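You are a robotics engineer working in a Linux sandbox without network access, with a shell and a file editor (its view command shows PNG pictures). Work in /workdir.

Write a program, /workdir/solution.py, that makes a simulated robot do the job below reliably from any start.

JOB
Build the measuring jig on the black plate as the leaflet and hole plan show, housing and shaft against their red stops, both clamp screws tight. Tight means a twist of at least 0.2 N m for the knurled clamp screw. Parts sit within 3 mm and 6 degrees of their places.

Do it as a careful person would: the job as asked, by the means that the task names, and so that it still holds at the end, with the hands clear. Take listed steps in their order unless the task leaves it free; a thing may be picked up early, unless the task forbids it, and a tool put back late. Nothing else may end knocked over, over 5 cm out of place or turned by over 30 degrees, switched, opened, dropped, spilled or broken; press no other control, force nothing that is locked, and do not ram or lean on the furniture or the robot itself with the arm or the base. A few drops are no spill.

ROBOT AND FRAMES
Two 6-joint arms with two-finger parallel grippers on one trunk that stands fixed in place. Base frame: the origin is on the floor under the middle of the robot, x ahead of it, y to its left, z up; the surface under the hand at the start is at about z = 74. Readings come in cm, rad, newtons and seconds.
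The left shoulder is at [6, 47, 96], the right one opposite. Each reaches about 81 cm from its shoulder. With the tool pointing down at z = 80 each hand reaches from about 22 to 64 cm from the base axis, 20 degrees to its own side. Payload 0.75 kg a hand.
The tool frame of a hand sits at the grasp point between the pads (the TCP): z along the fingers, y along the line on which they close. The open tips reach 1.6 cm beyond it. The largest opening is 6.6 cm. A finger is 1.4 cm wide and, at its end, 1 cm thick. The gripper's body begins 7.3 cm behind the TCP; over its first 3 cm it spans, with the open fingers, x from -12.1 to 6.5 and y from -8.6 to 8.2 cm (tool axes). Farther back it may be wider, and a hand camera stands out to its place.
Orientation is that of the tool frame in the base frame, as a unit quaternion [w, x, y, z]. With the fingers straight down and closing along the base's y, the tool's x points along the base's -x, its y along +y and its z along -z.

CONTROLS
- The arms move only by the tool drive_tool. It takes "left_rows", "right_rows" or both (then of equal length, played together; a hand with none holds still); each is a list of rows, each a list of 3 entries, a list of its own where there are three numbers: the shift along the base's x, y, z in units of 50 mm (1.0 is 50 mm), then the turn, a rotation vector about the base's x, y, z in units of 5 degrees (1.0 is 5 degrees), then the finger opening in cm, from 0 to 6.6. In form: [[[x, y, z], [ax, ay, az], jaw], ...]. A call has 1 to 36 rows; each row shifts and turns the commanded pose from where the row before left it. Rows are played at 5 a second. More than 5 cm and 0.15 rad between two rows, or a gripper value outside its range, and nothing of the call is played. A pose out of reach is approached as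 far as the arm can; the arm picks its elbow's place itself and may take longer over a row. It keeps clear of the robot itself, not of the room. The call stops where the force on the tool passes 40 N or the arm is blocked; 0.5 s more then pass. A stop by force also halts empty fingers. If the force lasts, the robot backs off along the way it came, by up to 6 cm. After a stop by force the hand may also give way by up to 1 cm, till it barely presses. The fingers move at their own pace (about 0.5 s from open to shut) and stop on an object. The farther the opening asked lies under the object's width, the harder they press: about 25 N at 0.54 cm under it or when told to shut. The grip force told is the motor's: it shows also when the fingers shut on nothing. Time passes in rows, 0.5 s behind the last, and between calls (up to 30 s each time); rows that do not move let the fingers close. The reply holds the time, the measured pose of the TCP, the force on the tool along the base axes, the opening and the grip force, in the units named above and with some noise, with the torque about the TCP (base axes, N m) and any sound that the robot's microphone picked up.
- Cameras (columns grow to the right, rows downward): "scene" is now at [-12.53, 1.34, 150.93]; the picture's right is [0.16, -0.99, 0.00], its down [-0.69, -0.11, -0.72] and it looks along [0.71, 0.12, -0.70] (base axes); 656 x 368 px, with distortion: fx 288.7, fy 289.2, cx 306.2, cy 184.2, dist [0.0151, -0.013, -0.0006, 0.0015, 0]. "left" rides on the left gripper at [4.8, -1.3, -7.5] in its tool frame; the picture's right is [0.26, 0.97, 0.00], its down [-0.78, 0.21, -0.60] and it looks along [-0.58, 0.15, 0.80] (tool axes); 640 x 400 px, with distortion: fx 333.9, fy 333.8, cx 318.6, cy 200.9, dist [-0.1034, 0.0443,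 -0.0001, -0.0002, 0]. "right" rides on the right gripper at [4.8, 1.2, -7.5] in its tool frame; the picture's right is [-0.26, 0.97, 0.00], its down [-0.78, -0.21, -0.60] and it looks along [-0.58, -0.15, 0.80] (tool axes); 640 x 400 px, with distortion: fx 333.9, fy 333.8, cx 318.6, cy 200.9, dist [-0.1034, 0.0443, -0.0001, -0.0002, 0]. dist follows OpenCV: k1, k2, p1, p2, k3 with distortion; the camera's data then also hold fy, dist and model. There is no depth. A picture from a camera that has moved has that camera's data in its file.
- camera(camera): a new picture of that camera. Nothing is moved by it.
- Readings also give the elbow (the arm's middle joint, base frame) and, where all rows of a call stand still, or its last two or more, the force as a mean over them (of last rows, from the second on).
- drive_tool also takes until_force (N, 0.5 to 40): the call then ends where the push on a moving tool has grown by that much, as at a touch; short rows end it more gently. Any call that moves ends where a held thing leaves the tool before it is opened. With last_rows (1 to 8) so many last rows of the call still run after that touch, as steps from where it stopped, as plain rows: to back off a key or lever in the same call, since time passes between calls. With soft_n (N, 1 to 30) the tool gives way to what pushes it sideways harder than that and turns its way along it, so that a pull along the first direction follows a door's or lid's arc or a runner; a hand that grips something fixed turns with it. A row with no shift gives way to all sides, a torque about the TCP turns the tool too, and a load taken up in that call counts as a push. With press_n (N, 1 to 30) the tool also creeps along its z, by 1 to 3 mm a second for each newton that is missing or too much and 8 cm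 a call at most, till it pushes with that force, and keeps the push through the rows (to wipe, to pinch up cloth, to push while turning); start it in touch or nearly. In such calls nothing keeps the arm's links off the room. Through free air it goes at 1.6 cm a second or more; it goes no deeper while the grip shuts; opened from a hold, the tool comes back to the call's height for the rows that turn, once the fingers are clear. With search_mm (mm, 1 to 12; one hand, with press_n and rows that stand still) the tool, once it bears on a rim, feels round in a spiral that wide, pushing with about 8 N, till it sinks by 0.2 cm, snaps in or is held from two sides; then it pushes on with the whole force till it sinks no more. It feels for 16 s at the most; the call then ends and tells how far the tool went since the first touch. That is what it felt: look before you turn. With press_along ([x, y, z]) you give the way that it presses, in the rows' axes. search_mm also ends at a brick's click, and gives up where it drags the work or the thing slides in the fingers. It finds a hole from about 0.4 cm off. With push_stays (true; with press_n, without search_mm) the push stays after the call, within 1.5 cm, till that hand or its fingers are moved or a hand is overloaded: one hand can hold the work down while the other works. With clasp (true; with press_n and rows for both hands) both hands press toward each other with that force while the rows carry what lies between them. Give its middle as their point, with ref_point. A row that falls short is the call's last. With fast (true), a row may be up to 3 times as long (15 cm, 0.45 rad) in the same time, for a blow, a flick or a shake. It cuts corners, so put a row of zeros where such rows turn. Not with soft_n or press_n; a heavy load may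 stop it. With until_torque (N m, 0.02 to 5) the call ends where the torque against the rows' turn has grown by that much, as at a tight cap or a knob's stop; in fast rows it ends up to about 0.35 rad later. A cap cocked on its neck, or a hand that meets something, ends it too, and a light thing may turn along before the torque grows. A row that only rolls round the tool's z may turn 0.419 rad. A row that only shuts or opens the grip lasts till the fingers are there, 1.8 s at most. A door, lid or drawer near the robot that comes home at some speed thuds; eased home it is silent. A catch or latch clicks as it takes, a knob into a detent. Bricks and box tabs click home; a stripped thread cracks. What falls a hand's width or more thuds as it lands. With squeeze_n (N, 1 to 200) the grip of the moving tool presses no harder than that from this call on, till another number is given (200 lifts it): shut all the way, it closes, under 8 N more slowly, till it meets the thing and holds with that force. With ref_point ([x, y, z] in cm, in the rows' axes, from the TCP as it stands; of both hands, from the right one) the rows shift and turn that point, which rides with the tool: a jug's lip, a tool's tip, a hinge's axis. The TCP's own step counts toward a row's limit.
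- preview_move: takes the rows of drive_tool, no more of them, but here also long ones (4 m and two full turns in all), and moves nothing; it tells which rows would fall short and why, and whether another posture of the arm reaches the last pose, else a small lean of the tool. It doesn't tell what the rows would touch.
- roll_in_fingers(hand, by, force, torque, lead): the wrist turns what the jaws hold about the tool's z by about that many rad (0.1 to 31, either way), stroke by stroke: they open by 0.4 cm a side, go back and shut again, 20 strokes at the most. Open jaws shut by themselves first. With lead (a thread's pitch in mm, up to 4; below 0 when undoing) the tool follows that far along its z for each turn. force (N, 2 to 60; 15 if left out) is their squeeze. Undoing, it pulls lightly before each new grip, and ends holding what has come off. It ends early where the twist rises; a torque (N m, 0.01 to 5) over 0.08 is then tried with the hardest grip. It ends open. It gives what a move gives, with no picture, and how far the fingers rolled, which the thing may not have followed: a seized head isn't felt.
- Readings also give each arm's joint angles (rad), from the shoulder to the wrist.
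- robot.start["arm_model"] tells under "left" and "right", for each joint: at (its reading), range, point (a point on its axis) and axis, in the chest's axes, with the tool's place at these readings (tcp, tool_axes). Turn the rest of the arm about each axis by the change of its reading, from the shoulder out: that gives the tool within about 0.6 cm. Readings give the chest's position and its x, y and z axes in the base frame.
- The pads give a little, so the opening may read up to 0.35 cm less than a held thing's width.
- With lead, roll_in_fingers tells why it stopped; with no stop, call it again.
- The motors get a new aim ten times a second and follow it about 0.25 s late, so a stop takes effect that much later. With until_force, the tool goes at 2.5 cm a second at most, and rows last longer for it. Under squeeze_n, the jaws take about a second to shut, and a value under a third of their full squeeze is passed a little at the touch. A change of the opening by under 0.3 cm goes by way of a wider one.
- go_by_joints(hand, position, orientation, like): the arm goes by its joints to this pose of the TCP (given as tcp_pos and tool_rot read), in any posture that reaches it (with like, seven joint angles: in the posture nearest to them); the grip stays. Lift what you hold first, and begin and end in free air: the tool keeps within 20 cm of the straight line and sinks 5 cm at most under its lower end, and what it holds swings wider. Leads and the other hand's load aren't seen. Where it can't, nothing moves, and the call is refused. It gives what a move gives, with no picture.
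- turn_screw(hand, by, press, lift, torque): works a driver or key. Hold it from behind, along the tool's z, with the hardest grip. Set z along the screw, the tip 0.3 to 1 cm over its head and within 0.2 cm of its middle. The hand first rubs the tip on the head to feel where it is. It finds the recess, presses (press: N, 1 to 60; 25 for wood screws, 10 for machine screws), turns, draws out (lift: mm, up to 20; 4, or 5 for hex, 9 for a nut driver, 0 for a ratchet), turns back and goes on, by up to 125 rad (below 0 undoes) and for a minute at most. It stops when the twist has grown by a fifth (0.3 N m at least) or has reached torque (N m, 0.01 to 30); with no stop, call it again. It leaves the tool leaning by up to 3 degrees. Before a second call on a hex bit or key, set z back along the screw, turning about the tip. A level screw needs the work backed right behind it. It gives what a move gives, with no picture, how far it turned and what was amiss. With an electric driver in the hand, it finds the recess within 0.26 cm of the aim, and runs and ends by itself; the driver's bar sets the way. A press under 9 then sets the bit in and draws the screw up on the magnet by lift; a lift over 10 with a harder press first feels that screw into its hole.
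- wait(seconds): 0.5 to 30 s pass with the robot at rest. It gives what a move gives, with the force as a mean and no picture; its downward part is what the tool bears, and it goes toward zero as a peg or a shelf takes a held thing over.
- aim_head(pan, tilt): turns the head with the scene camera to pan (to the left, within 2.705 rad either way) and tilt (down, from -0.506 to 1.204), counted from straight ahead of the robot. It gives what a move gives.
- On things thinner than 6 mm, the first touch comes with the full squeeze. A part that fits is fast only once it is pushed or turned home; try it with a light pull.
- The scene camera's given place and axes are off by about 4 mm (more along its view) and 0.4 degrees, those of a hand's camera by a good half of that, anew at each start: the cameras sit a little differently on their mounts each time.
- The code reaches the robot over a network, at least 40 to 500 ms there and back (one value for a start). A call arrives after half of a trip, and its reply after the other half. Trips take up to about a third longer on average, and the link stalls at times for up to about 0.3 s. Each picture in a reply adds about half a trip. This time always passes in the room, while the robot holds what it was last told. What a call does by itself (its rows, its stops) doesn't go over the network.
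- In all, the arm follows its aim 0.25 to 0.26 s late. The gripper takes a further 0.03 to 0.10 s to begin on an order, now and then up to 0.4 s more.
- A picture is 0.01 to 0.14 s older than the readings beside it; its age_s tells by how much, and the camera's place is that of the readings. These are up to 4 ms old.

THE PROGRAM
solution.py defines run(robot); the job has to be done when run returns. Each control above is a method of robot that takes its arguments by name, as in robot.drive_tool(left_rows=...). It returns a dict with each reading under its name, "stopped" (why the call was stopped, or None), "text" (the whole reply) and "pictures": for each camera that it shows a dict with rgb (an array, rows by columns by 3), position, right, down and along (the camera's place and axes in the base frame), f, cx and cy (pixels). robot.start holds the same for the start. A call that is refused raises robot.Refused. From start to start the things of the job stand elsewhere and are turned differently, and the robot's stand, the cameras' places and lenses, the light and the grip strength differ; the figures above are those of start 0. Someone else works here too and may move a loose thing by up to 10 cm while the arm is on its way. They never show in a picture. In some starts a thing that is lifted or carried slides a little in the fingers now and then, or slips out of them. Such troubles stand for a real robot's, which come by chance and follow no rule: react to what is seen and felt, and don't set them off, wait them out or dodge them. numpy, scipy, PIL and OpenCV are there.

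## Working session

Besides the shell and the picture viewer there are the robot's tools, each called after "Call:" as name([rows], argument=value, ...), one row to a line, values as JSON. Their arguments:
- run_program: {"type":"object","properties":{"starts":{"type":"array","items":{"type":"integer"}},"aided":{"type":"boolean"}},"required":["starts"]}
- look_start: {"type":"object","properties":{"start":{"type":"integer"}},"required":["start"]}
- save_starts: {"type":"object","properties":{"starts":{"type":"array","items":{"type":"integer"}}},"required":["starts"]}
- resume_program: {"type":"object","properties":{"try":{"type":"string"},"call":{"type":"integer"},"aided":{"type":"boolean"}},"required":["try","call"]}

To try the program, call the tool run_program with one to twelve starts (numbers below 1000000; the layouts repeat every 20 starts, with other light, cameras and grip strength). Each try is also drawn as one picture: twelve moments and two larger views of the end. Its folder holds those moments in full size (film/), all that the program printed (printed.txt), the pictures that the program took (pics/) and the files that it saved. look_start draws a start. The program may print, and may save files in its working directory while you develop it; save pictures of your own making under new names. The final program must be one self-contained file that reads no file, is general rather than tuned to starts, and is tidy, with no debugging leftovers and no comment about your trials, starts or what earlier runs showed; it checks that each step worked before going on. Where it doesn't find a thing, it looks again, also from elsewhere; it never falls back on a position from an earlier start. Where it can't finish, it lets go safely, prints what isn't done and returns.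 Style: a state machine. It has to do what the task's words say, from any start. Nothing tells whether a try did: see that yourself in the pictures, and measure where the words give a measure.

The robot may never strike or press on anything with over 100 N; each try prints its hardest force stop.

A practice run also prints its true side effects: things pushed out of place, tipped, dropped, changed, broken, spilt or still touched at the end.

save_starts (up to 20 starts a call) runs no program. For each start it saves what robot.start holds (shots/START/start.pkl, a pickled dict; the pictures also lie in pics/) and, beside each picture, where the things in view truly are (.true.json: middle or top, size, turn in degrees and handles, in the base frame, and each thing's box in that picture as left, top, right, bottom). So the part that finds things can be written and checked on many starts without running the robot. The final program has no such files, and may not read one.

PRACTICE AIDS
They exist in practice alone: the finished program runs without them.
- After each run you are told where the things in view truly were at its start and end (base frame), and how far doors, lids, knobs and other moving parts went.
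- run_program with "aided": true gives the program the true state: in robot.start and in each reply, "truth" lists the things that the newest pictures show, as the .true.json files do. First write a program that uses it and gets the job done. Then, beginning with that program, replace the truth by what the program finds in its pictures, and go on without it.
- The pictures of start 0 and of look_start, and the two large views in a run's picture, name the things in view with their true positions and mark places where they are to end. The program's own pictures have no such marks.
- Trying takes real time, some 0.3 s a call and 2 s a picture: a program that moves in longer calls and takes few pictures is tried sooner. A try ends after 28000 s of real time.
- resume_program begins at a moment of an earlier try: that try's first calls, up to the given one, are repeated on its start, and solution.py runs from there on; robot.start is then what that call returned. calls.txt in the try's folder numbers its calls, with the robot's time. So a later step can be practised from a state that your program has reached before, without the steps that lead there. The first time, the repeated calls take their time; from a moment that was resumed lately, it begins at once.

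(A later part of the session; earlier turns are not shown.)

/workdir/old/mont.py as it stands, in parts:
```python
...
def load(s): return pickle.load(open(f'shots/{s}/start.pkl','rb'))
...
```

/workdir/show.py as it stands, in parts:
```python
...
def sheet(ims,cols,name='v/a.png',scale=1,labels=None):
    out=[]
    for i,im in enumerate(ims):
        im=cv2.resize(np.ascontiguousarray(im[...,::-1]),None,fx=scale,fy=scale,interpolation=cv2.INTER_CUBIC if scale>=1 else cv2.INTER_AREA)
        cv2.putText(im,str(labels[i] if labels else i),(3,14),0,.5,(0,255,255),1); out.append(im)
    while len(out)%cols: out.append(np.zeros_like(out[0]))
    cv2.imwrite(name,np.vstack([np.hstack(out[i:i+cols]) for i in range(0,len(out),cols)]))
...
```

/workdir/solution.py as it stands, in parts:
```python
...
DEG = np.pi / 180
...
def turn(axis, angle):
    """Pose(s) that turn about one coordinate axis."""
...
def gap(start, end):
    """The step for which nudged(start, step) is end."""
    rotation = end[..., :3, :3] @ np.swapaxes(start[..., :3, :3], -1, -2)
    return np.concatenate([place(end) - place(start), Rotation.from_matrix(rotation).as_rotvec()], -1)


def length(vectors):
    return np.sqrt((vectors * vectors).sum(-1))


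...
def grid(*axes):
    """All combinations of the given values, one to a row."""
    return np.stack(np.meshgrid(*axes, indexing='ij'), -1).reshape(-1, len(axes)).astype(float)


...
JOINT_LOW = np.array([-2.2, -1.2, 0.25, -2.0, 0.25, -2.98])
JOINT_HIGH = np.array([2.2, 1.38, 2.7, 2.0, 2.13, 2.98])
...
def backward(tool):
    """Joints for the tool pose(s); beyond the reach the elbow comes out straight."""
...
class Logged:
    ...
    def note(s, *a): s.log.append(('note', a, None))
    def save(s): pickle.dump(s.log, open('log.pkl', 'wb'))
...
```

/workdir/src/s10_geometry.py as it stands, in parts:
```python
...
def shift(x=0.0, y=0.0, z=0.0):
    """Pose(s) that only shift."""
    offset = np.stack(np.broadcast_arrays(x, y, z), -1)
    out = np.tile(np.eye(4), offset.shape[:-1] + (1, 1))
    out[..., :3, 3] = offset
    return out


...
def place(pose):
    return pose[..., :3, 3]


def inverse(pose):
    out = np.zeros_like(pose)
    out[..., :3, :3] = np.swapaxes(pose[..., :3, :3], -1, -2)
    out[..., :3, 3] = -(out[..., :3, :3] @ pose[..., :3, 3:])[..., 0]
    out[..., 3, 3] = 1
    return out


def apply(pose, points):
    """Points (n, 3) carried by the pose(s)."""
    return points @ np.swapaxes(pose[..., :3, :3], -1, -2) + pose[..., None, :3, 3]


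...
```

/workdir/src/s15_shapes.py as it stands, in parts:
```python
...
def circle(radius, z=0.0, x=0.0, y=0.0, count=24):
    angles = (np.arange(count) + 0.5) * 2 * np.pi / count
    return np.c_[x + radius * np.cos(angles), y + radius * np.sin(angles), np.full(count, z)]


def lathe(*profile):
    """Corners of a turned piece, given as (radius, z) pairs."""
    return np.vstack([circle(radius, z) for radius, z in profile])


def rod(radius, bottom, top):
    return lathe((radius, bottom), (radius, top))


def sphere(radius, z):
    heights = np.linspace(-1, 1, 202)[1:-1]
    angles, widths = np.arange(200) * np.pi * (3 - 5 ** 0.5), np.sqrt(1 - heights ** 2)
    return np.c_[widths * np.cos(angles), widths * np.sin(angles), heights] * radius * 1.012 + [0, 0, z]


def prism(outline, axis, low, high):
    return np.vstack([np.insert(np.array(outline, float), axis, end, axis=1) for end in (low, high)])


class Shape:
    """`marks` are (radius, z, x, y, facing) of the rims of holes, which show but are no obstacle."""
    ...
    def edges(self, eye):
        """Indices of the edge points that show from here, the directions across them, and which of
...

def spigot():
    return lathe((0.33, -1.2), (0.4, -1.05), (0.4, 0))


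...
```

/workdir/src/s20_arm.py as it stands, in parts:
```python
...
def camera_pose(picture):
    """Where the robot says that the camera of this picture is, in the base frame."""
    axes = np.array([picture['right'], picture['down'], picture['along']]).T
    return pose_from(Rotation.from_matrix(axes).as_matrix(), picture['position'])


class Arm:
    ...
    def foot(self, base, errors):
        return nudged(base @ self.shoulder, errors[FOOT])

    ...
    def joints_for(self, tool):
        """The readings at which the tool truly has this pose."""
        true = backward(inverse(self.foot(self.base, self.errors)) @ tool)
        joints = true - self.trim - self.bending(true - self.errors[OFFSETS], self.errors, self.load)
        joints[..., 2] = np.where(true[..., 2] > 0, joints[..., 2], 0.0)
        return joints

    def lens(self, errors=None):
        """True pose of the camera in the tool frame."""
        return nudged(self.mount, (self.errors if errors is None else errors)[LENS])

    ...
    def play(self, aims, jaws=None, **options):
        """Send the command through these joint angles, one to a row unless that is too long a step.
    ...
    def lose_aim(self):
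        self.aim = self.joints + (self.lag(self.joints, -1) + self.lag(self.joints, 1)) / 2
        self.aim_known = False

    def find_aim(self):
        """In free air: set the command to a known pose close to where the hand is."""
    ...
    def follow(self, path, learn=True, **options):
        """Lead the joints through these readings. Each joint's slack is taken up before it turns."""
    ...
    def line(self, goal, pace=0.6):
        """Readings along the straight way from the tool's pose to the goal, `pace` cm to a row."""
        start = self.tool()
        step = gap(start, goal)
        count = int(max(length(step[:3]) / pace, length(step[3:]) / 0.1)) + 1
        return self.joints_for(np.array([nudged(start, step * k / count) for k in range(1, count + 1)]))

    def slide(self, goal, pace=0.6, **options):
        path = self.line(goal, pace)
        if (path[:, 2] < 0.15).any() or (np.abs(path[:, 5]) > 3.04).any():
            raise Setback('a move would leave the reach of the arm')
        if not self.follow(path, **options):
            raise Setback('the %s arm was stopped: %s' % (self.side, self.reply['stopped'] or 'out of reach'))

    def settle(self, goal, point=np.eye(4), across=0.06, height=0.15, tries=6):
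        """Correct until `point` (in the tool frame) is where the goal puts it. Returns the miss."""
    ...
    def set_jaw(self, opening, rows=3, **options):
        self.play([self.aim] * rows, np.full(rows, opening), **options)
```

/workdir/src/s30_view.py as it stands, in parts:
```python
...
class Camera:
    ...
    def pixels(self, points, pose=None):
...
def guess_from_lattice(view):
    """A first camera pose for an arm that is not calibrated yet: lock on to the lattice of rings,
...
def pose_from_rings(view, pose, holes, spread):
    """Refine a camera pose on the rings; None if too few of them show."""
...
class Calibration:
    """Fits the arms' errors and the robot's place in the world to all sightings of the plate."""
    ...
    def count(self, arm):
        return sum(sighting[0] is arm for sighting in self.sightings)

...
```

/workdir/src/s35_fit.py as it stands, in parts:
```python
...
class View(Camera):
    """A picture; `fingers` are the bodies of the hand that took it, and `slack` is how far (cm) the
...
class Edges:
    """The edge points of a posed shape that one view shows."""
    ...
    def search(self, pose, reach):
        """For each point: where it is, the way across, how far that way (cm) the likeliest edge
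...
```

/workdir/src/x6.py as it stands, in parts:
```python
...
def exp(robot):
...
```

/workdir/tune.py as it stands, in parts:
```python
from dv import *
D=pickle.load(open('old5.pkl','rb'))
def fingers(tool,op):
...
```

View /workdir/v/a.png

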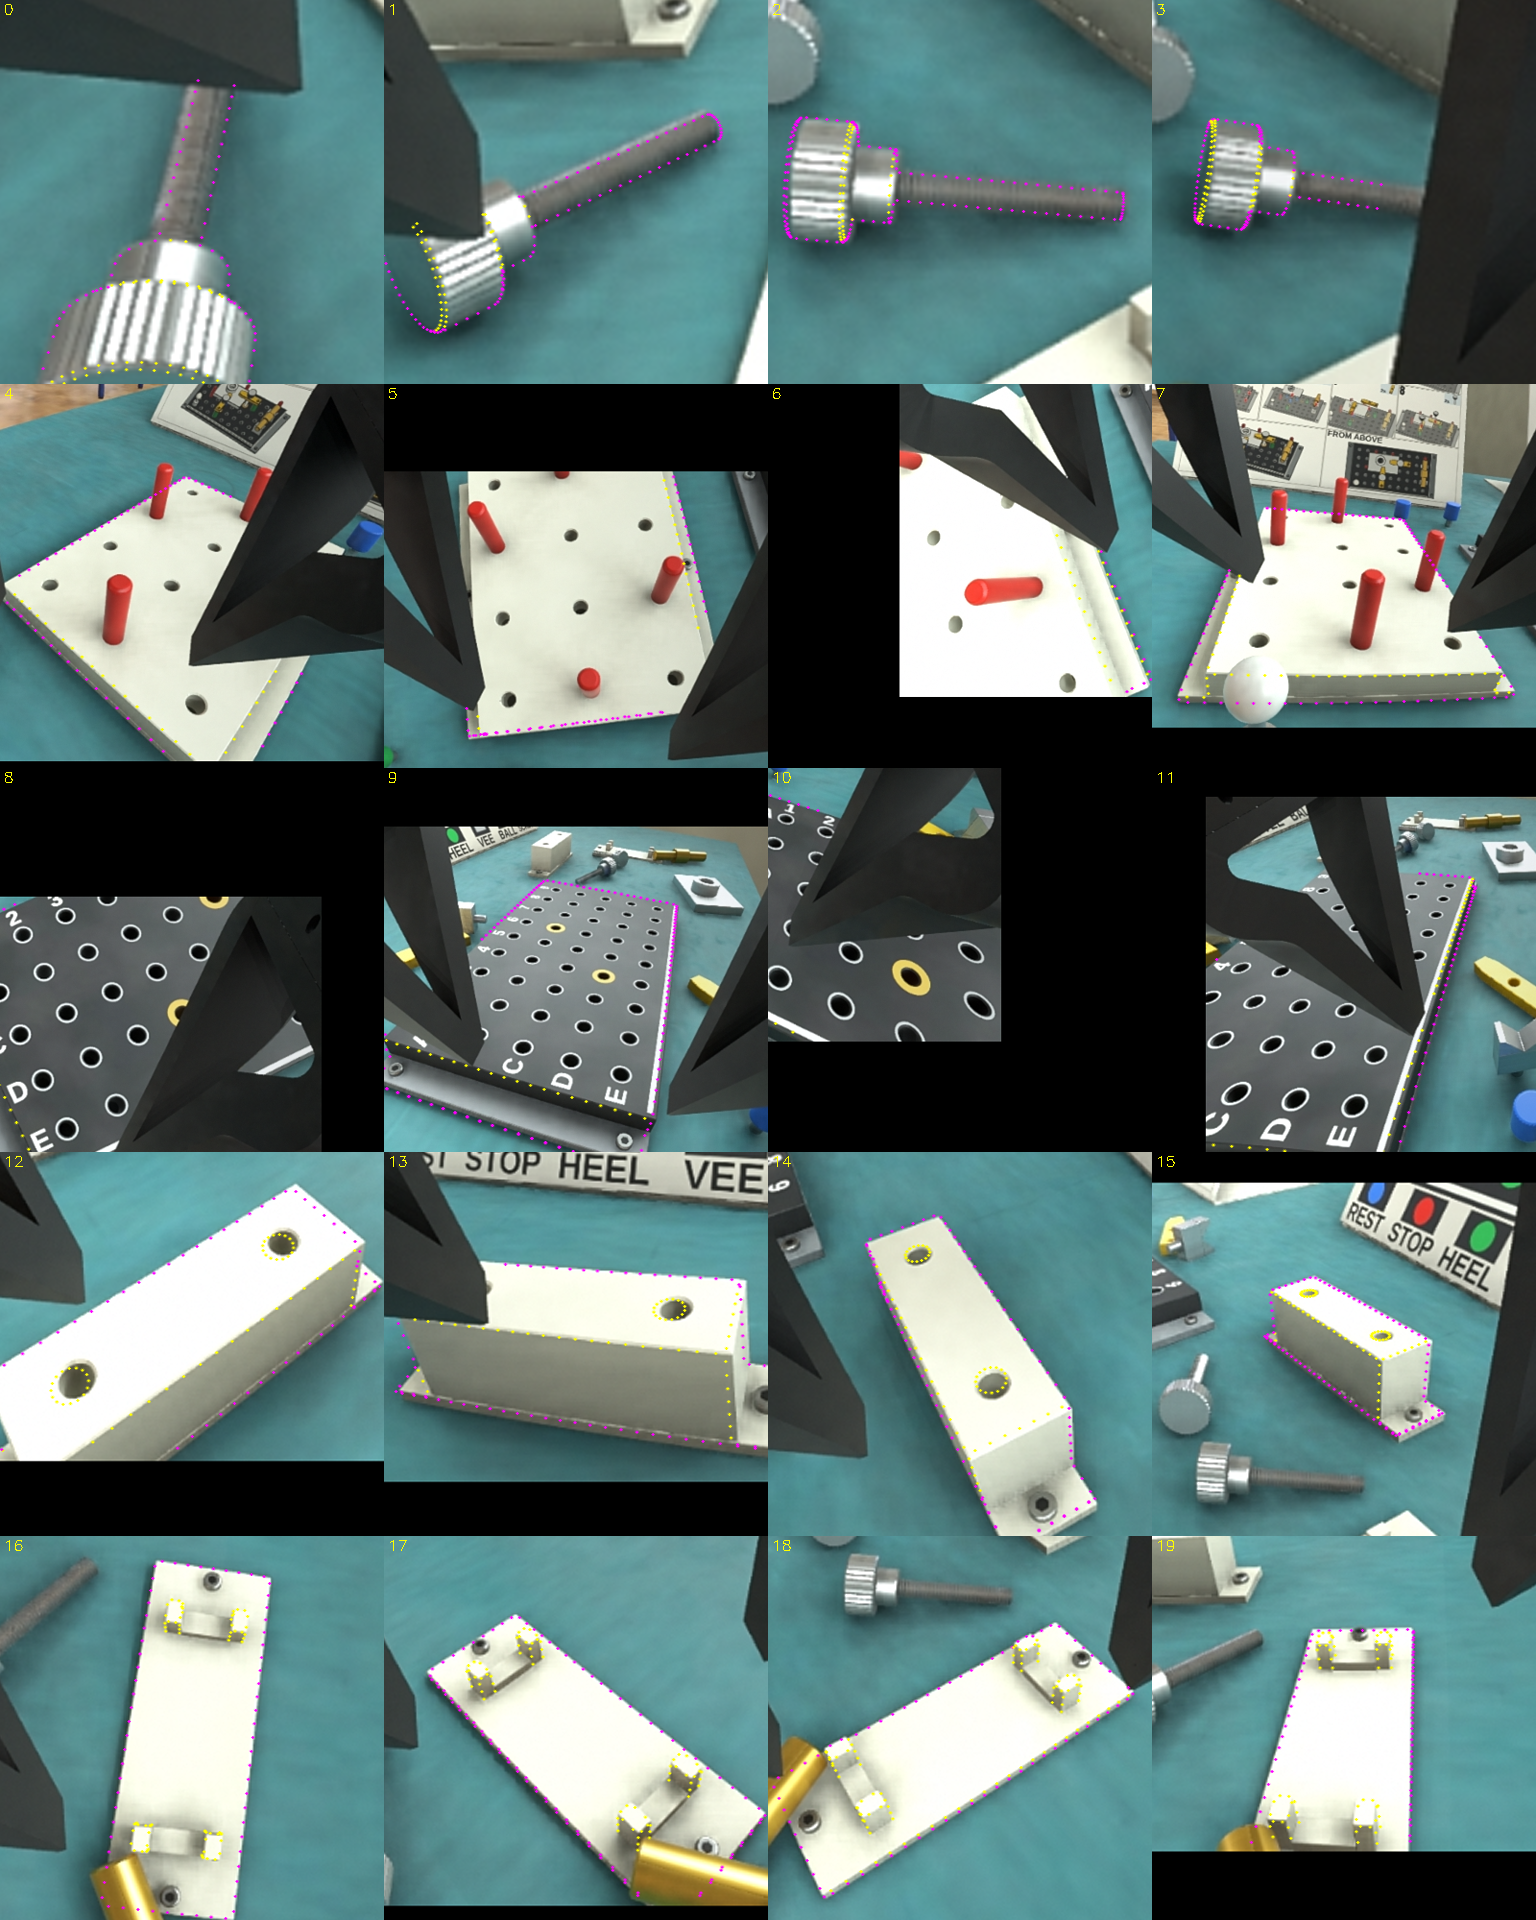

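```bash
cd /workdir; cat > t.py <<'E'
from dv import *
D=pickle.load(open('old5.pkl','rb')); ims=[]
def fin(op,s):
    return Shape([np.array([(x*w,s*(op/2+y),z) for x in(-1,1) for w,ys,z in((.45,(0,.15),1.6),(2.85,(.0,2.6),-5.3),(2.3,(0,2.6),-7.3)) for y in ys])])
for tag,p,pose,tool,h,op in D[0][1]:
    if tag=='jaw' and round(op,0) in(7,3,2,0) and abs(op-2.4)>.1:
        v=View(p,inverse(tool)@pose); im=(255*(v.rgb/255.)**.55).astype(np.uint8)
        for s in(-1,1):
            f=fin(op,s); i,_,o=f.edges(place(v.pose))
            for u in v.pixels(f.points[i]): cv2.circle(im,tuple(map(int,u)),1,(255,0,255),-1)
        cv2.drawMarker(im,tuple(map(int,v.pixels(np.zeros((1,3)))[0])),(255,255,0))
        ims.append(im[::-1,::-1]); print(h,op)
sheet(ims[:6],2,scale=1.2)
E
python3 t.py
```

```text
left 6.59
right 6.6
left 3.02
right 3.04
left 1.79
right 1.81
left 0.0
right 0.0
```

View /workdir/v/a.png

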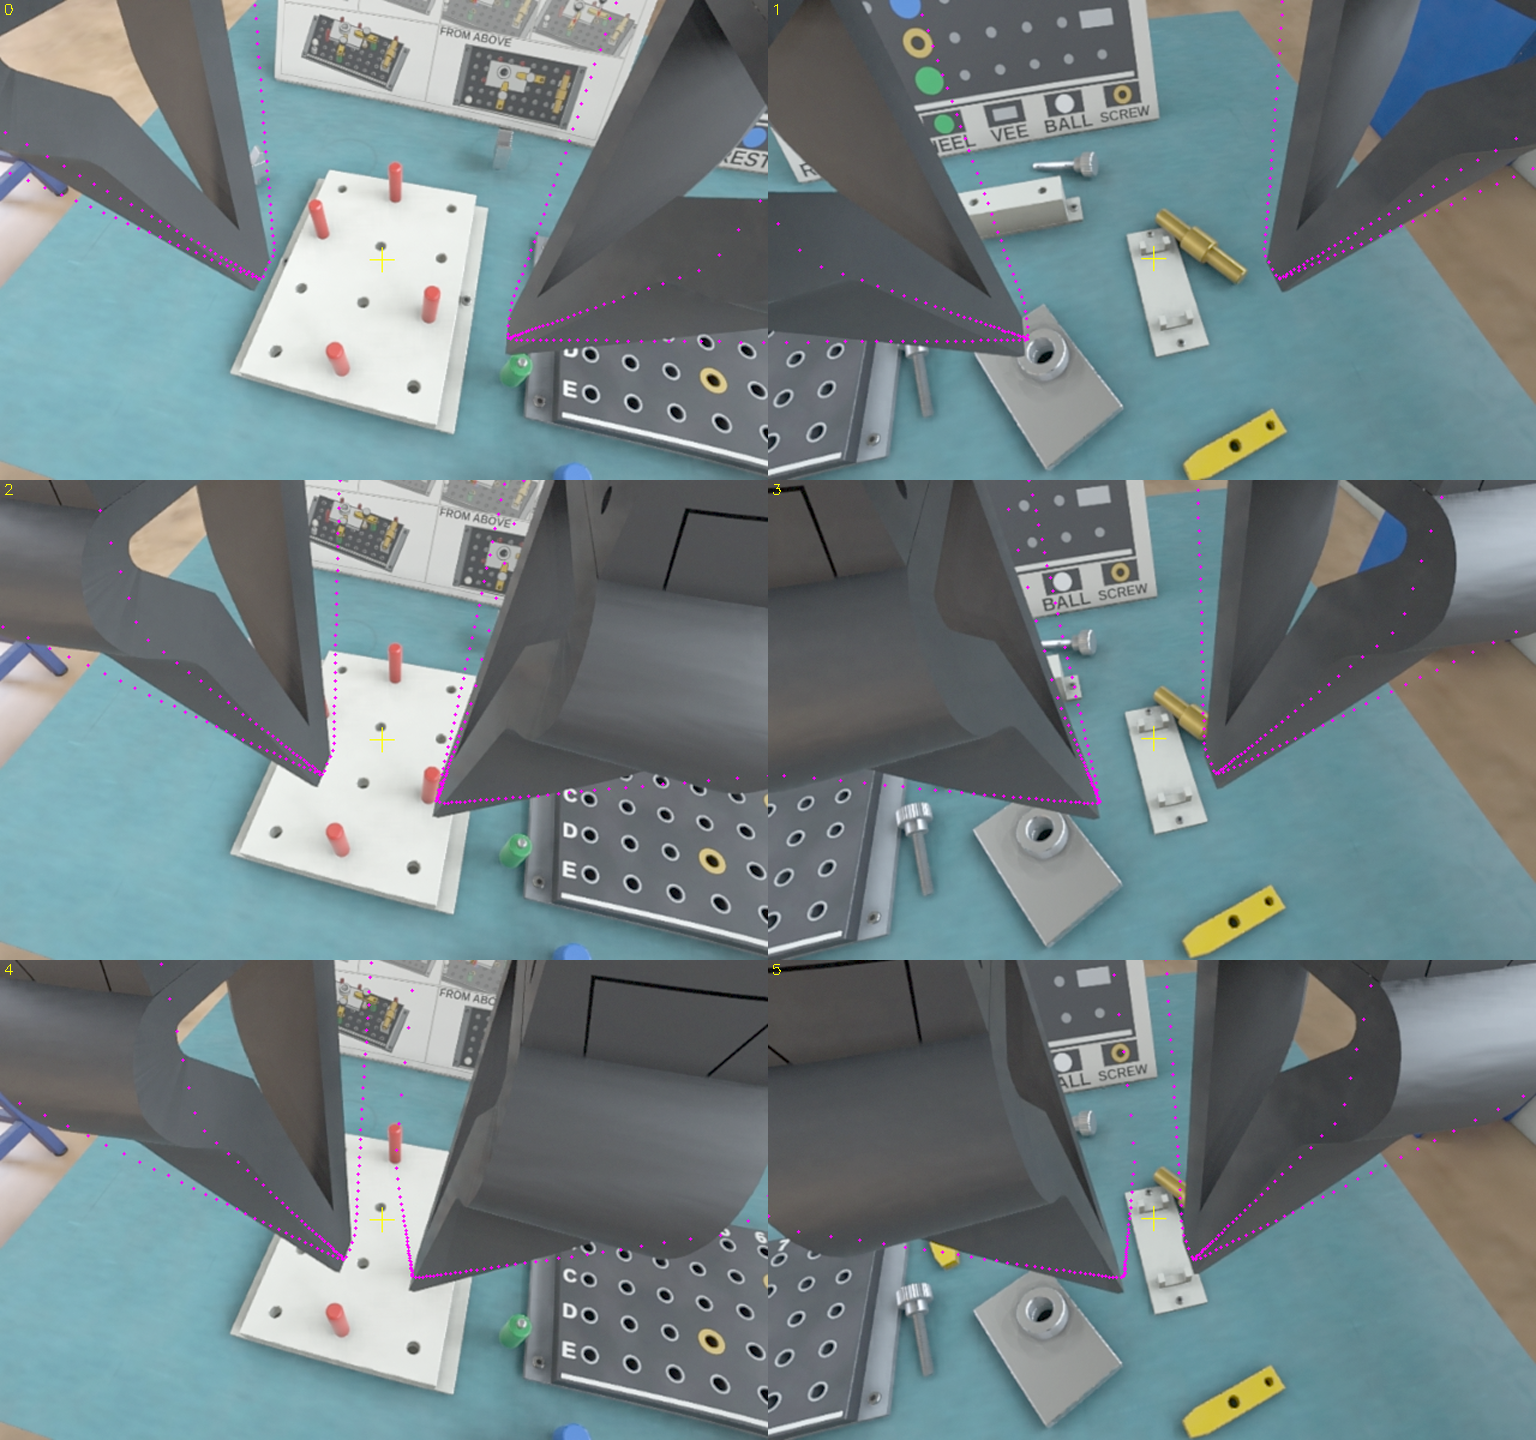

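```bash
cd /workdir; cat > t.py <<'E'
from dv import *
D=pickle.load(open('old5.pkl','rb')); ims=[]
J=[(View(p,inverse(tool)@pose),op,h) for tag,p,pose,tool,h,op in D[0][1] if tag=='jaw' and op>1]
# the finger is grey, the background mostly coloured or bright: compare masks near the tips
def pieces(s,zt,wt,tt,wb,ib,ob,wo,wi):
    return [np.array([(x*w,s*y,z) for x in(-1,1) for w,y,z in((wt,0,zt),(wt,tt,zt),(wi,ib,-5.3),(wb,ib+.6,-5.3),(wo,ob,-5.3))])]
def cost(par,show=False):
    tot=0;n=0
    for s in(-1,1):
        f=Shape(pieces(s,*par),spacing=.15)
        for v,op,h in J:
            T=shift(y=s*op/2); e=Edges(v,f,T,[]); k=e.outline&(e.points[:,2]>-2.5)
            pts,ac,found,st,px=e.search(T,.08); tot+=(e.lengths*st*np.exp(-.5*(found/sig)**2))[k].sum(); n+=e.lengths[k].sum()
    return -tot/n
from scipy.optimize import minimize
par=np.array([1.7,.62,.15,2.85,.5,2.6,2.6,2.7])
for sig in(.08,.04):
    r=minimize(cost,par,method='Nelder-Mead',options=dict(maxfev=350,initial_simplex=np.vstack([par,par+np.eye(8)*sig*2]))); par=r.x; print(par,r.fun)
for v,op,h in J:
    if round(op,1) in(6.6,1.8):
        im=(255*(v.rgb/255.)**.55).astype(np.uint8)
        for s in(-1,1):
            f=Shape(pieces(s,*par)); T=shift(y=s*op/2); e=Edges(v,f,T,[])
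            for u in v.pixels(apply(T,e.points)): cv2.circle(im,tuple(map(int,u)),1,(255,0,255),-1)
        ims.append(im[::-1,::-1])
sheet(ims,2,scale=1.2)
E
python3 t.py
```

```text
[1.85 0.74 0.23 2.81 0.89 2.66 2.47 2.37] -0.7809283988322248
[1.74 0.85 0.03 2.64 0.85 3.62 2.11 2.23] -0.6305317084980496
```

View /workdir/v/a.png

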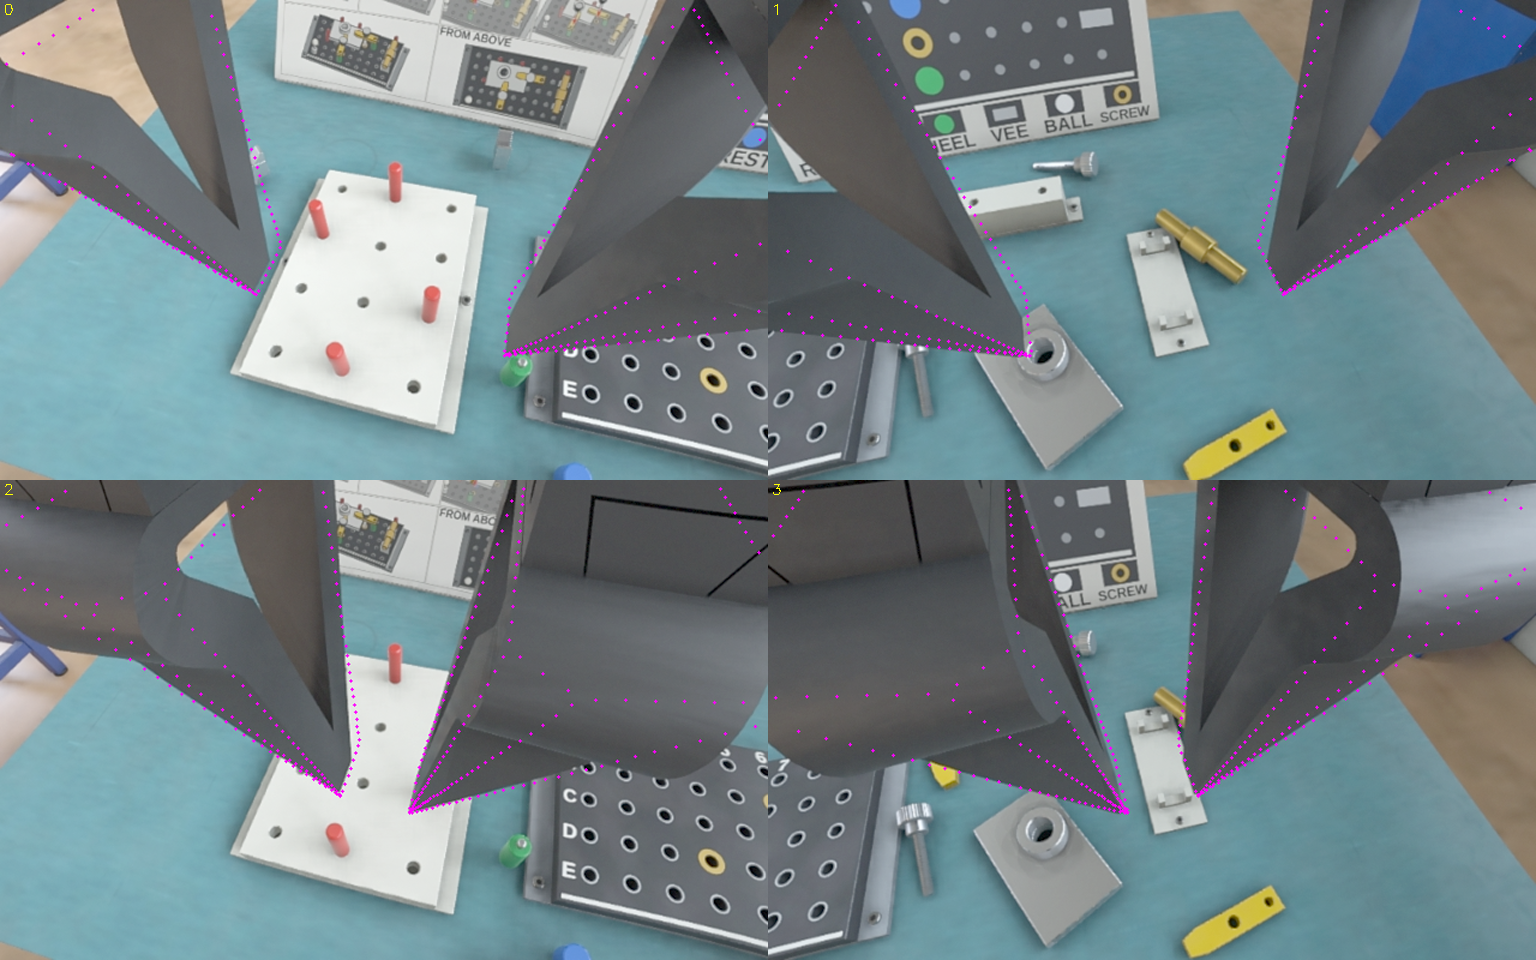

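```bash
cd /workdir; python3 - <<'E'
s=open('t.py').read()
s=s.replace("def pieces(s,zt,wt,tt,wb,ib,ob,wo,wi):","def pieces(s,zt,wt,tt,wb,ib,ob,wo,wi,xo,xb,y0):").replace("(x*w,s*y,z)","(x*w+(xo if z>0 else xb),s*(y+y0),z)").replace("np.array([1.7,.62,.15,2.85,.5,2.6,2.6,2.7])","np.array([1.7,.55,.15,2.85,.7,2.6,2.5,2.5,.2,0,0])").replace("np.eye(8)","np.eye(11)").replace("maxfev=350","maxfev=500").replace("sheet(ims,2,scale=1.2)","sheet([i[100:340,100:540] for i in ims],2,scale=1.4)")
open('t.py','w').write(s)
E
python3 t.py
```

```text
[ 1.79  0.53  0.2   2.78  0.65  2.7   2.48  2.54  0.25 -0.09  0.04] -0.8960061515512151
[ 1.81  0.48  0.25  2.74  0.59  2.96  2.45  2.41  0.26 -0.14  0.03] -0.7433590446265147
```

```bash
cd /workdir; python3 - <<'E'
s=open('src/s15_shapes.py').read()
s=s[:s.index("def spigot():")]+'''def box(half_x, half_y, bottom, top):
    return grid([-half_x, half_x], [-half_y, half_y], [bottom, top])


# Parts that go into a hole have their origin where the spigot begins, and z up.
SPIGOT = lathe((0.32, -1.2), (0.39, -1.05), (0.39, 0))
REST = Shape([SPIGOT, rod(0.9, 0, 1.98)])
STOP = Shape([SPIGOT, lathe((0.59, 0), (0.59, 4.25), (0.42, 4.42))])
HEEL = Shape([SPIGOT, rod(0.79, 0, 3.19), lathe((0.3, 3.19), (0.3, 3.68), (0.2, 3.8))])
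BALL = Shape([SPIGOT, lathe((0.9, 0), (0.9, 1.4), (0.29, 1.8)), rod(0.29, 1.8, 3.6), sphere(1.0, 4.42)])
VEE = Shape([SPIGOT] + [prism([(0, 0), (side * 1.4, 0), (side * 1.4, 3.0), (side * 1.13, 3.0), (0, 1.87)], Y, -0.7, 0.7)
                        for side in (-1, 1)])
HOUSING = Shape([grid([-4.1, 6.7], [-4.2, 2.4], [0, 1.2]), rod(1.75, 1.2, 2.8)], [(1.07, 2.8, 0, 0, 1)], 0.4)
SHAFT = Shape([rod(0.8, -5.03, 5.03), rod(1.2, -1.3, 1.3)], spacing=0.35)
STRAP = Shape([prism([(x, side * y) for x, y in ((-3.8, 0.6), (-2.65, 0.9), (3.8, 0.9)) for side in (-1, 1)], Z, 0, 1)],
              [(radius, z, x, 0, 2 * z - 1) for radius, x in ((0.45, 0), (0.35, 3)) for z in (0, 1)], 0.3)
SCREW = Shape([rod(0.34, -4.95, 0), rod(0.8, 0, 0.9), rod(1.3, 0.9, 2.1)])

# The finger on the tool's +y side with the gripper shut, and the rest of the hand.
FINGER_PIECES = [np.vstack([grid([-0.25, 0.75], [0.03, 0.28], [1.8]), grid([-2.6, 2.35], [0.6, 3.0], [-5.3]),
                            grid([-2.9, 2.65], [1.2], [-5.3])]),
                 np.vstack([grid([-2.3, 2.2], [0.8, 2.7], [-4.2]), grid([-2.9, 2.85], [0.6, 3.0], [-5.3]),
                            grid([-2.4, 2.4], [0.6, 4.0], [-7.3])])]
FINGERS = {side: Shape([piece * [1, side, 1] for piece in FINGER_PIECES], spacing=0.5) for side in (-1, 1)}


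def finger_bodies(tool, opening):
    return [(shape, tool @ shift(y=side * opening / 2)) for side, shape in FINGERS.items()]
'''
open('src/s15_shapes.py','w').write(s)
E
cat > src/x_common.py <<'E'
np.set_printoptions(precision=2,suppress=True,linewidth=200)
def run(robot):
    robot = Logged(robot)
    try: exp(robot)
    finally: robot.save()
DOWN=turn(Y,np.pi); PAD=np.array([.2,0,1.0])
def hand(at,az,tilt,flip=0,pad=PAD): return shift(*at)@turn(Z,az)@turn(Y,-tilt*DEG)@DOWN@turn(Z,flip*np.pi)@shift(*-pad)
def bearing(a,p): d=np.array(p)-place(a.base@a.shoulder); return np.arctan2(d[1],d[0])
def okj(q): return (q>=JOINT_LOW).all() and (q<=JOINT_HIGH).all()
def go(a,T):
    q=a.joints_for(T); assert okj(q),q
    st=gap(a.tool(),T); n=int(max(length(st[:3])/3.2,length(st[3:])/.12,np.abs(q-a.joints).max()/.15))+2
    ok=a.follow(np.linspace(a.joints,q,n+1)[1:]); assert ok,a.reply['text']
def look(a,tag=''):
    p=a.robot.camera(camera=a.side)['pictures'][a.side]
    a.joints=backward(inverse(a.shoulder)@camera_pose(p)@inverse(a.mount))
    v=View(p,a.tool()@a.lens(),finger_bodies(a.tool(),a.opening)); v.tool=a.tool(); v.opening=a.opening; v.pic=p
    a.robot.note('look',tag,a.side,v.pose,v.tool,a.opening); return v
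def retrim(a,v):
    o=pose_from_rings(v,v.pose,PLAIN_HOLES,(.12,.004))
    if o:
        ft=inverse(a.foot(a.base,a.errors)); d=gap(a.tool(),o[0]@inverse(a.lens())); a.trim=a.trim+backward(ft@o[0]@inverse(a.lens()))-backward(ft@a.tool()); return o[2],d[:3]
def in_hand(a,v,shape,H,spread=(.1,.05,.1,.01,.04,.01)):
    w=View(v.pic,a.lens(),finger_bodies(np.eye(4),v.opening),.005); H2,sc,ln=fit(shape,H,[w],spread); a.robot.note('inhand',H2)
    return H2,'%s %.2f %.1f'%(gap(H,H2)*[10,10,10,57,57,57],sc,ln)
def setup(robot,sides=('left','right')):
    tr=robot.start['truth']; pin=[t for t in tr if 'stop' in t['name']][0]['centre']; c=np.array([pin[0]+8.4,pin[1]-30,76])
    A={s:Arm(robot,s) for s in('left','right')}; cal=Calibration(list(A.values()),shift(*-c)); cal.spread[:4]=[.3,.3,.1,.002]
    def park(a): go(a,hand(np.array([30,42 if a.side=='left' else -42,94])-c,0,0))
    for a in A.values(): a.find_aim(); park(a)
    for s in sides:
        a=A[s]; sg=1 if s=='left' else -1
        for d,h,az,tilt,flip in [(11,13,0,0,0),(8,10,60,-15,0),(8,10,-60,-15,0),(16,7,0,35,0),(0,9,0,35,1),(6,7,0,10,0),(10,10,90*sg,0,0)]:
            b=bearing(a,[0,0,0]); T=hand([-d*np.cos(b),-d*np.sin(b),h],b+az*DEG,tilt,flip)
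            if flip: T=T@turn(Z,.5*sg)
            for k in range(20):
                if a.joints_for(T)[2]<.5: T=shift(-np.cos(b),-np.sin(b),0)@T
            if not okj(a.joints_for(T)): print('skip',a.joints_for(T)); continue
            go(a,T); a.set_jaw(6.6,1); v=look(a,'cal'); g=guess_from_lattice(v) if cal.count(a)<3 else v.pose
            o=None if g is None else pose_from_rings(v,g,PLAIN_HOLES,(1,.05))
            if o: print(s[0],o[2],'%.2f'%length(gap(v.pose,o[0])[:3]),end='; '); cal.add(a,o[0],o[1])
        print(a.errors[6:9]); park(a)
    return A,c,park
def truth(r,name,c,at):
    T=[t for t in r.get('truth',[]) if name in t['name']]
    if T: t=min(T,key=lambda t:length(np.array(t['centre'])-c-at)); return np.array(t['centre'])-c,t['yaw'],t['tilt'],t['size']
def pick(a,shape,P,G,width,spread=(.3,.3,.15,.02,.02,.1),squeeze=0):
    V=[]
    T=P@G; go(a,shift(z=6)@T@shift(z=-3)); a.set_jaw(min(6.6,width+2.4))
    for off in (shift(z=2)@P@G@shift(z=-3.5),P@G@shift(z=-2.2)):
        a.slide(off,1.2); V.append(look(a,'pre')); P2,sc,ln=fit(shape,P,V,spread,reaches=(.5,.3,.2,.12,.07,.05)); print(' fit',gap(P,P2)*[10,10,10,57,57,57],'%.2f'%sc,end=''); a.robot.note('fit',P2)
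    a.slide(P2@G); n=len(a.robot.log); m=a.settle(P2@G,across=.08); print(' settle',len(a.robot.log)-n,m*[10,10,10,57,57,57])
    V.append(look(a,'at')); P3,sc,ln=fit(shape,P2,V,spread,prior=P); H=inverse(a.tool())@P3
    a.set_jaw(squeeze,5); print(' grip',a.opening,a.reply[a.side+'_grip_force'],place(H),end=' ')
    a.slide(shift(z=2.5)@a.tool()); H2,txt=in_hand(a,look(a,'held'),shape,H); print(txt,a.opening); return H2
E
cat > src/x7.py <<'E'
def exp(robot):
    A,c,park=setup(robot,('left',)); a=A['left']
    p=truth(robot.start,'rest',c,np.array([-12,13,0]))[0]; P=shift(p[0],p[1],-.8)
    H=pick(a,REST,P,hand([0,0,1.4],bearing(a,p),35),1.8)
    hole=HOLES['B3']; az=bearing(a,hole)-bearing(a,p); G=shift(*hole)@turn(Z,az)@inverse(H); tip=H@shift(z=-1.2)
    a.slide(shift(z=4)@a.tool(),1.5); go(a,shift(z=4)@G); b=bearing(a,hole)
    def hover(off):
        nonlocal H,G,tip
        a.slide(shift(z=1.8)@G); v=look(a,'hover'); tr=retrim(a,v); H,txt=in_hand(a,v,REST,H,(.03,.03,.03,.005,.02,.005)); G=shift(*hole)@turn(Z,az)@inverse(H); tip=H@shift(z=-1.2)
        O=turn(Z,b)@shift(*off)@turn(Z,-b); a.slide(O@shift(z=1.45)@G); n=len(robot.log); m=a.settle(O@shift(z=1.45)@G,tip,height=.12)
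        print(off,tr,txt,'| settle',len(robot.log)-n,m[:3]*10,end=' '); return O
    def state(): return ((place(a.tool()@tip)-hole)@turn(Z,b)[:3,:3]*10).round(1),a.reply['left_ft_force']
    for off in [(0,0),(.1,0),(-.1,0),(0,.1),(0,-.1),(.2,0),(-.2,0),(0,.2),(0,-.2),(.3,0),(0,.3)]:
        O=hover(off); a.follow(a.line(O@shift(z=.7)@G,.2),learn=False); s=state(); a.follow(a.line(O@shift(z=.2)@G,.2),learn=False); print('->',s[0],*state())
        a.slide(shift(z=1.0)@a.tool())
    for off in [(.3,0),(0,.3)]:
        O=hover(off); t=a.reply['clock']; a.play([a.aim]*3,press_n=5,search_mm=5,press_along=[0,0,-1]); print('search',*state(),a.reply['clock']-t,[(k,v) for k,v in a.reply.items() if k not in robot.start and 'joints allow' not in k],a.reply['stopped']); a.lose_aim()
        a.slide(shift(z=2.5)@a.tool()); a.find_aim()
    O=hover((0,0)); a.follow(a.line(shift(z=.2)@G,.2),learn=False); print(state()); a.set_jaw(3.2,4); a.slide(a.tool()@shift(z=-4),1); look(a,'end')
    print(truth(robot.log[-2][2],'rest',c,hole))
    a.slide(shift(z=6)@a.tool(),2); park(a)
E
cat > src/x8.py <<'E'
def exp(robot):
    A,c,park=setup(robot,('right',)); a=A['right']
    for at in ([5,-22,-1],[-5,-22,-1],[15,-25,-1]):
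        b=bearing(a,at); go(a,hand(np.array(at)+[-6*np.cos(b),-6*np.sin(b),10],b,0)); look(a,'screw')
        print([(np.array(t['centre'])-c,t) for t in robot.log[-2][2]['truth'] if 'screw' in t['name']])
    park(a)
E
cat > build.sh <<'E'
#!/bin/bash
# usage: build.sh [extra files in src without .py]
cd /workdir/src; cat s[0-9]*.py $(for f in "$@"; do echo $f.py; done) > ../solution.py
E
chmod +x build.sh; python3 - <<'E'
a=open('/workdir/src/x7.py').read().replace('def exp','def exp7'); b=open('/workdir/src/x8.py').read().replace('def exp','def exp8')
open('/workdir/src/x78.py','w').write(a+b+"def exp(robot): (exp7 if robot.start['left_tcp_pos'][0]==44.54 else exp8)(robot)\n")
E
./build.sh dev_log x_common x78
```

```text
(no output)
```

Call:
run_program(starts=[0,1], aided=true)

```text
start 0: the program crashed; ended at 56 s after 24 calls; force stops 0; side effects: none; picture: runs/007_start0/film.png
truly, at the start (base frame, cm): blue rest post middle [29.5, 18.0, 75.6], turned -150.0 degrees; blue rest post middle [34.1, 18.3, 75.6], turned 170.0 degrees; blue rest post middle [32.1, 22.2, 75.6], turned 133.0 degrees; red stop pin middle [37.6, 35.0, 77.7], turned -90.0 degrees; red stop pin middle [43.2, 29.6, 77.7], turned -82.0 degrees; red stop pin middle [48.8, 40.4, 77.7], turned -74.0 degrees; red stop pin middle [54.4, 35.0, 77.7], turned -66.0 degrees; green heel post middle [34.0, 3.1, 76.5], turned -118.0 degrees; green heel post middle [40.2, 22.7, 76.5], turned 110.0 degrees; steel vee block middle [55.0, 50.3, 76.1], turned 138.0 degrees; steel vee block middle [62.9, 25.6, 76.1], turned -178.0 degrees; white reference ball middle [31.1, 12.5, 77.3], turned -119.0 degrees; aluminium bearing housing middle [40.8, -23.1, 75.4], turned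 -153.0 degrees; brass shaft middle [49.9, -38.1, 75.2], turned -57.0 degrees; yellow clamp strap middle [33.0, -35.6, 74.5], turned -77.0 degrees; yellow clamp strap middle [52.5, -14.1, 74.5], turned 19.0 degrees
truly, at the end (base frame, cm): blue rest post middle [29.5, 18.0, 75.6], turned -150.0 degrees; blue rest post middle [34.1, 18.3, 75.6], turned 170.0 degrees; blue rest post middle [32.1, 22.2, 75.6], turned 133.0 degrees; red stop pin middle [37.6, 35.0, 77.7], turned -90.0 degrees; red stop pin middle [43.2, 29.6, 77.7], turned -82.0 degrees; red stop pin middle [48.8, 40.4, 77.7], turned -74.0 degrees; red stop pin middle [54.4, 35.0, 77.7], turned -66.0 degrees; green heel post middle [34.0, 3.1, 76.5], turned -118.0 degrees; green heel post middle [40.2, 22.7, 76.5], turned 110.0 degrees; steel vee block middle [55.0, 50.3, 76.1], turned 138.0 degrees; steel vee block middle [62.9, 25.6, 76.1], turned -178.0 degrees; white reference ball middle [31.1, 12.5, 77.3], turned -119.0 degrees; aluminium bearing housing middle [40.8, -23.1, 75.4], turned -153.0 degrees; brass shaft middle [49.9, -38.1, 75.2], turned -57.0 degrees; yellow clamp strap middle [33.0, -35.6, 74.5], turned -77.0 degrees; yellow clamp strap middle [52.5, -14.1, 74.5], turned 19.0 degrees
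l 35 0.73; l 26 0.25; l 31 0.07; skip [-0.83  0.4   2.1   0.02 -0.01 -0.03]
l 36 0.07; l 30 0.05; l 17 0.02; [ 0.12 -0.11 -0.13]
Traceback (most recent call last):
  File "solution.py", line 747, in run
    try: exp(robot)
         ~~~^^^^^^^
  File "solution.py", line 826, in exp
    def exp(robot): (exp7 if robot.start['left_tcp_pos'][0]==44.54 else exp8)(robot)
                    ~~~~~~~~~~~~~~~~~~~~~~~~~~~~~~~~~~~~~~~~~~~~~~~~~~~~~~~~~^^^^^^^
  File "solution.py", line 802, in exp7
    H=pick(a,REST,P,hand([0,0,1.4],bearing(a,p),35),1.8)
  File "solution.py", line 792, in pick
    T=P@G; go(a,shift(z=6)@T@shift(z=-3)); a.set_jaw(min(6.6,width+2.4))
           ~~^^^^^^^^^^^^^^^^^^^^^^^^^^^^
  File "solution.py", line 754, in go
    q=a.joints_for(T); assert okj(q),q
                              ~~~^^^
AssertionError: [-0.82  0.24  2.22  0.1   0.02 -0.11]

start 1: the program ran to its end; ended at 60 s after 30 calls; force stops 0; side effects: none; picture: runs/007_start1/film.png
truly, at the start (base frame, cm): blue rest post middle [60.6, 19.9, 75.6], turned 148.0 degrees; blue rest post middle [59.6, 26.8, 75.6], turned -171.0 degrees; blue rest post middle [31.5, 16.8, 75.6], turned -78.0 degrees; red stop pin middle [37.6, 35.0, 77.7], turned -90.0 degrees; red stop pin middle [43.2, 29.6, 77.7], turned -82.0 degrees; red stop pin middle [48.8, 40.4, 77.7], turned -74.0 degrees; red stop pin middle [54.4, 35.0, 77.7], turned -66.0 degrees; green heel post middle [28.6, 23.7, 76.5], turned -26.0 degrees; green heel post middle [34.8, 49.9, 76.5], turned 123.0 degrees; steel vee block middle [32.1, 13.0, 76.1], turned 17.0 degrees; steel vee block middle [58.4, 2.5, 75.4], turned -145.0 degrees; white reference ball middle [31.8, 39.7, 77.3], turned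 -37.0 degrees; aluminium bearing housing middle [33.8, -19.3, 75.4], turned -73.0 degrees; brass shaft middle [38.0, -34.5, 75.2], turned 119.0 degrees; yellow clamp strap middle [32.6, 5.9, 74.5], turned 140.0 degrees; yellow clamp strap middle [59.2, 7.9, 74.5], turned -117.0 degrees
truly, at the end (base frame, cm): blue rest post middle [60.6, 19.9, 75.6], turned 148.0 degrees; blue rest post middle [59.6, 26.8, 75.6], turned -171.0 degrees; blue rest post middle [31.5, 16.8, 75.6], turned -78.0 degrees; red stop pin middle [37.6, 35.0, 77.7], turned -90.0 degrees; red stop pin middle [43.2, 29.6, 77.7], turned -82.0 degrees; red stop pin middle [48.8, 40.4, 77.7], turned -74.0 degrees; red stop pin middle [54.4, 35.0, 77.7], turned -66.0 degrees; green heel post middle [28.6, 23.7, 76.5], turned -26.0 degrees; green heel post middle [34.8, 49.9, 76.5], turned 123.0 degrees; steel vee block middle [32.1, 13.0, 76.1], turned 17.0 degrees; steel vee block middle [58.4, 2.5, 75.4], turned -145.0 degrees; white reference ball middle [31.8, 39.7, 77.3], turned -37.0 degrees; aluminium bearing housing middle [33.8, -19.3, 75.4], turned -73.0 degrees; brass shaft middle [38.0, -34.5, 75.2], turned 119.0 degrees; yellow clamp strap middle [32.6, 5.9, 74.5], turned 140.0 degrees; yellow clamp strap middle [59.2, 7.9, 74.5], turned -117.0 degrees
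r 39 0.31; r 31 0.20; r 21 0.13; skip [0.91 0.57 1.8  0.01 0.15 0.04]
r 35 0.05; r 31 0.03; r 20 0.04; [ 0.   -0.17  0.07]
[]
[]
[]
```

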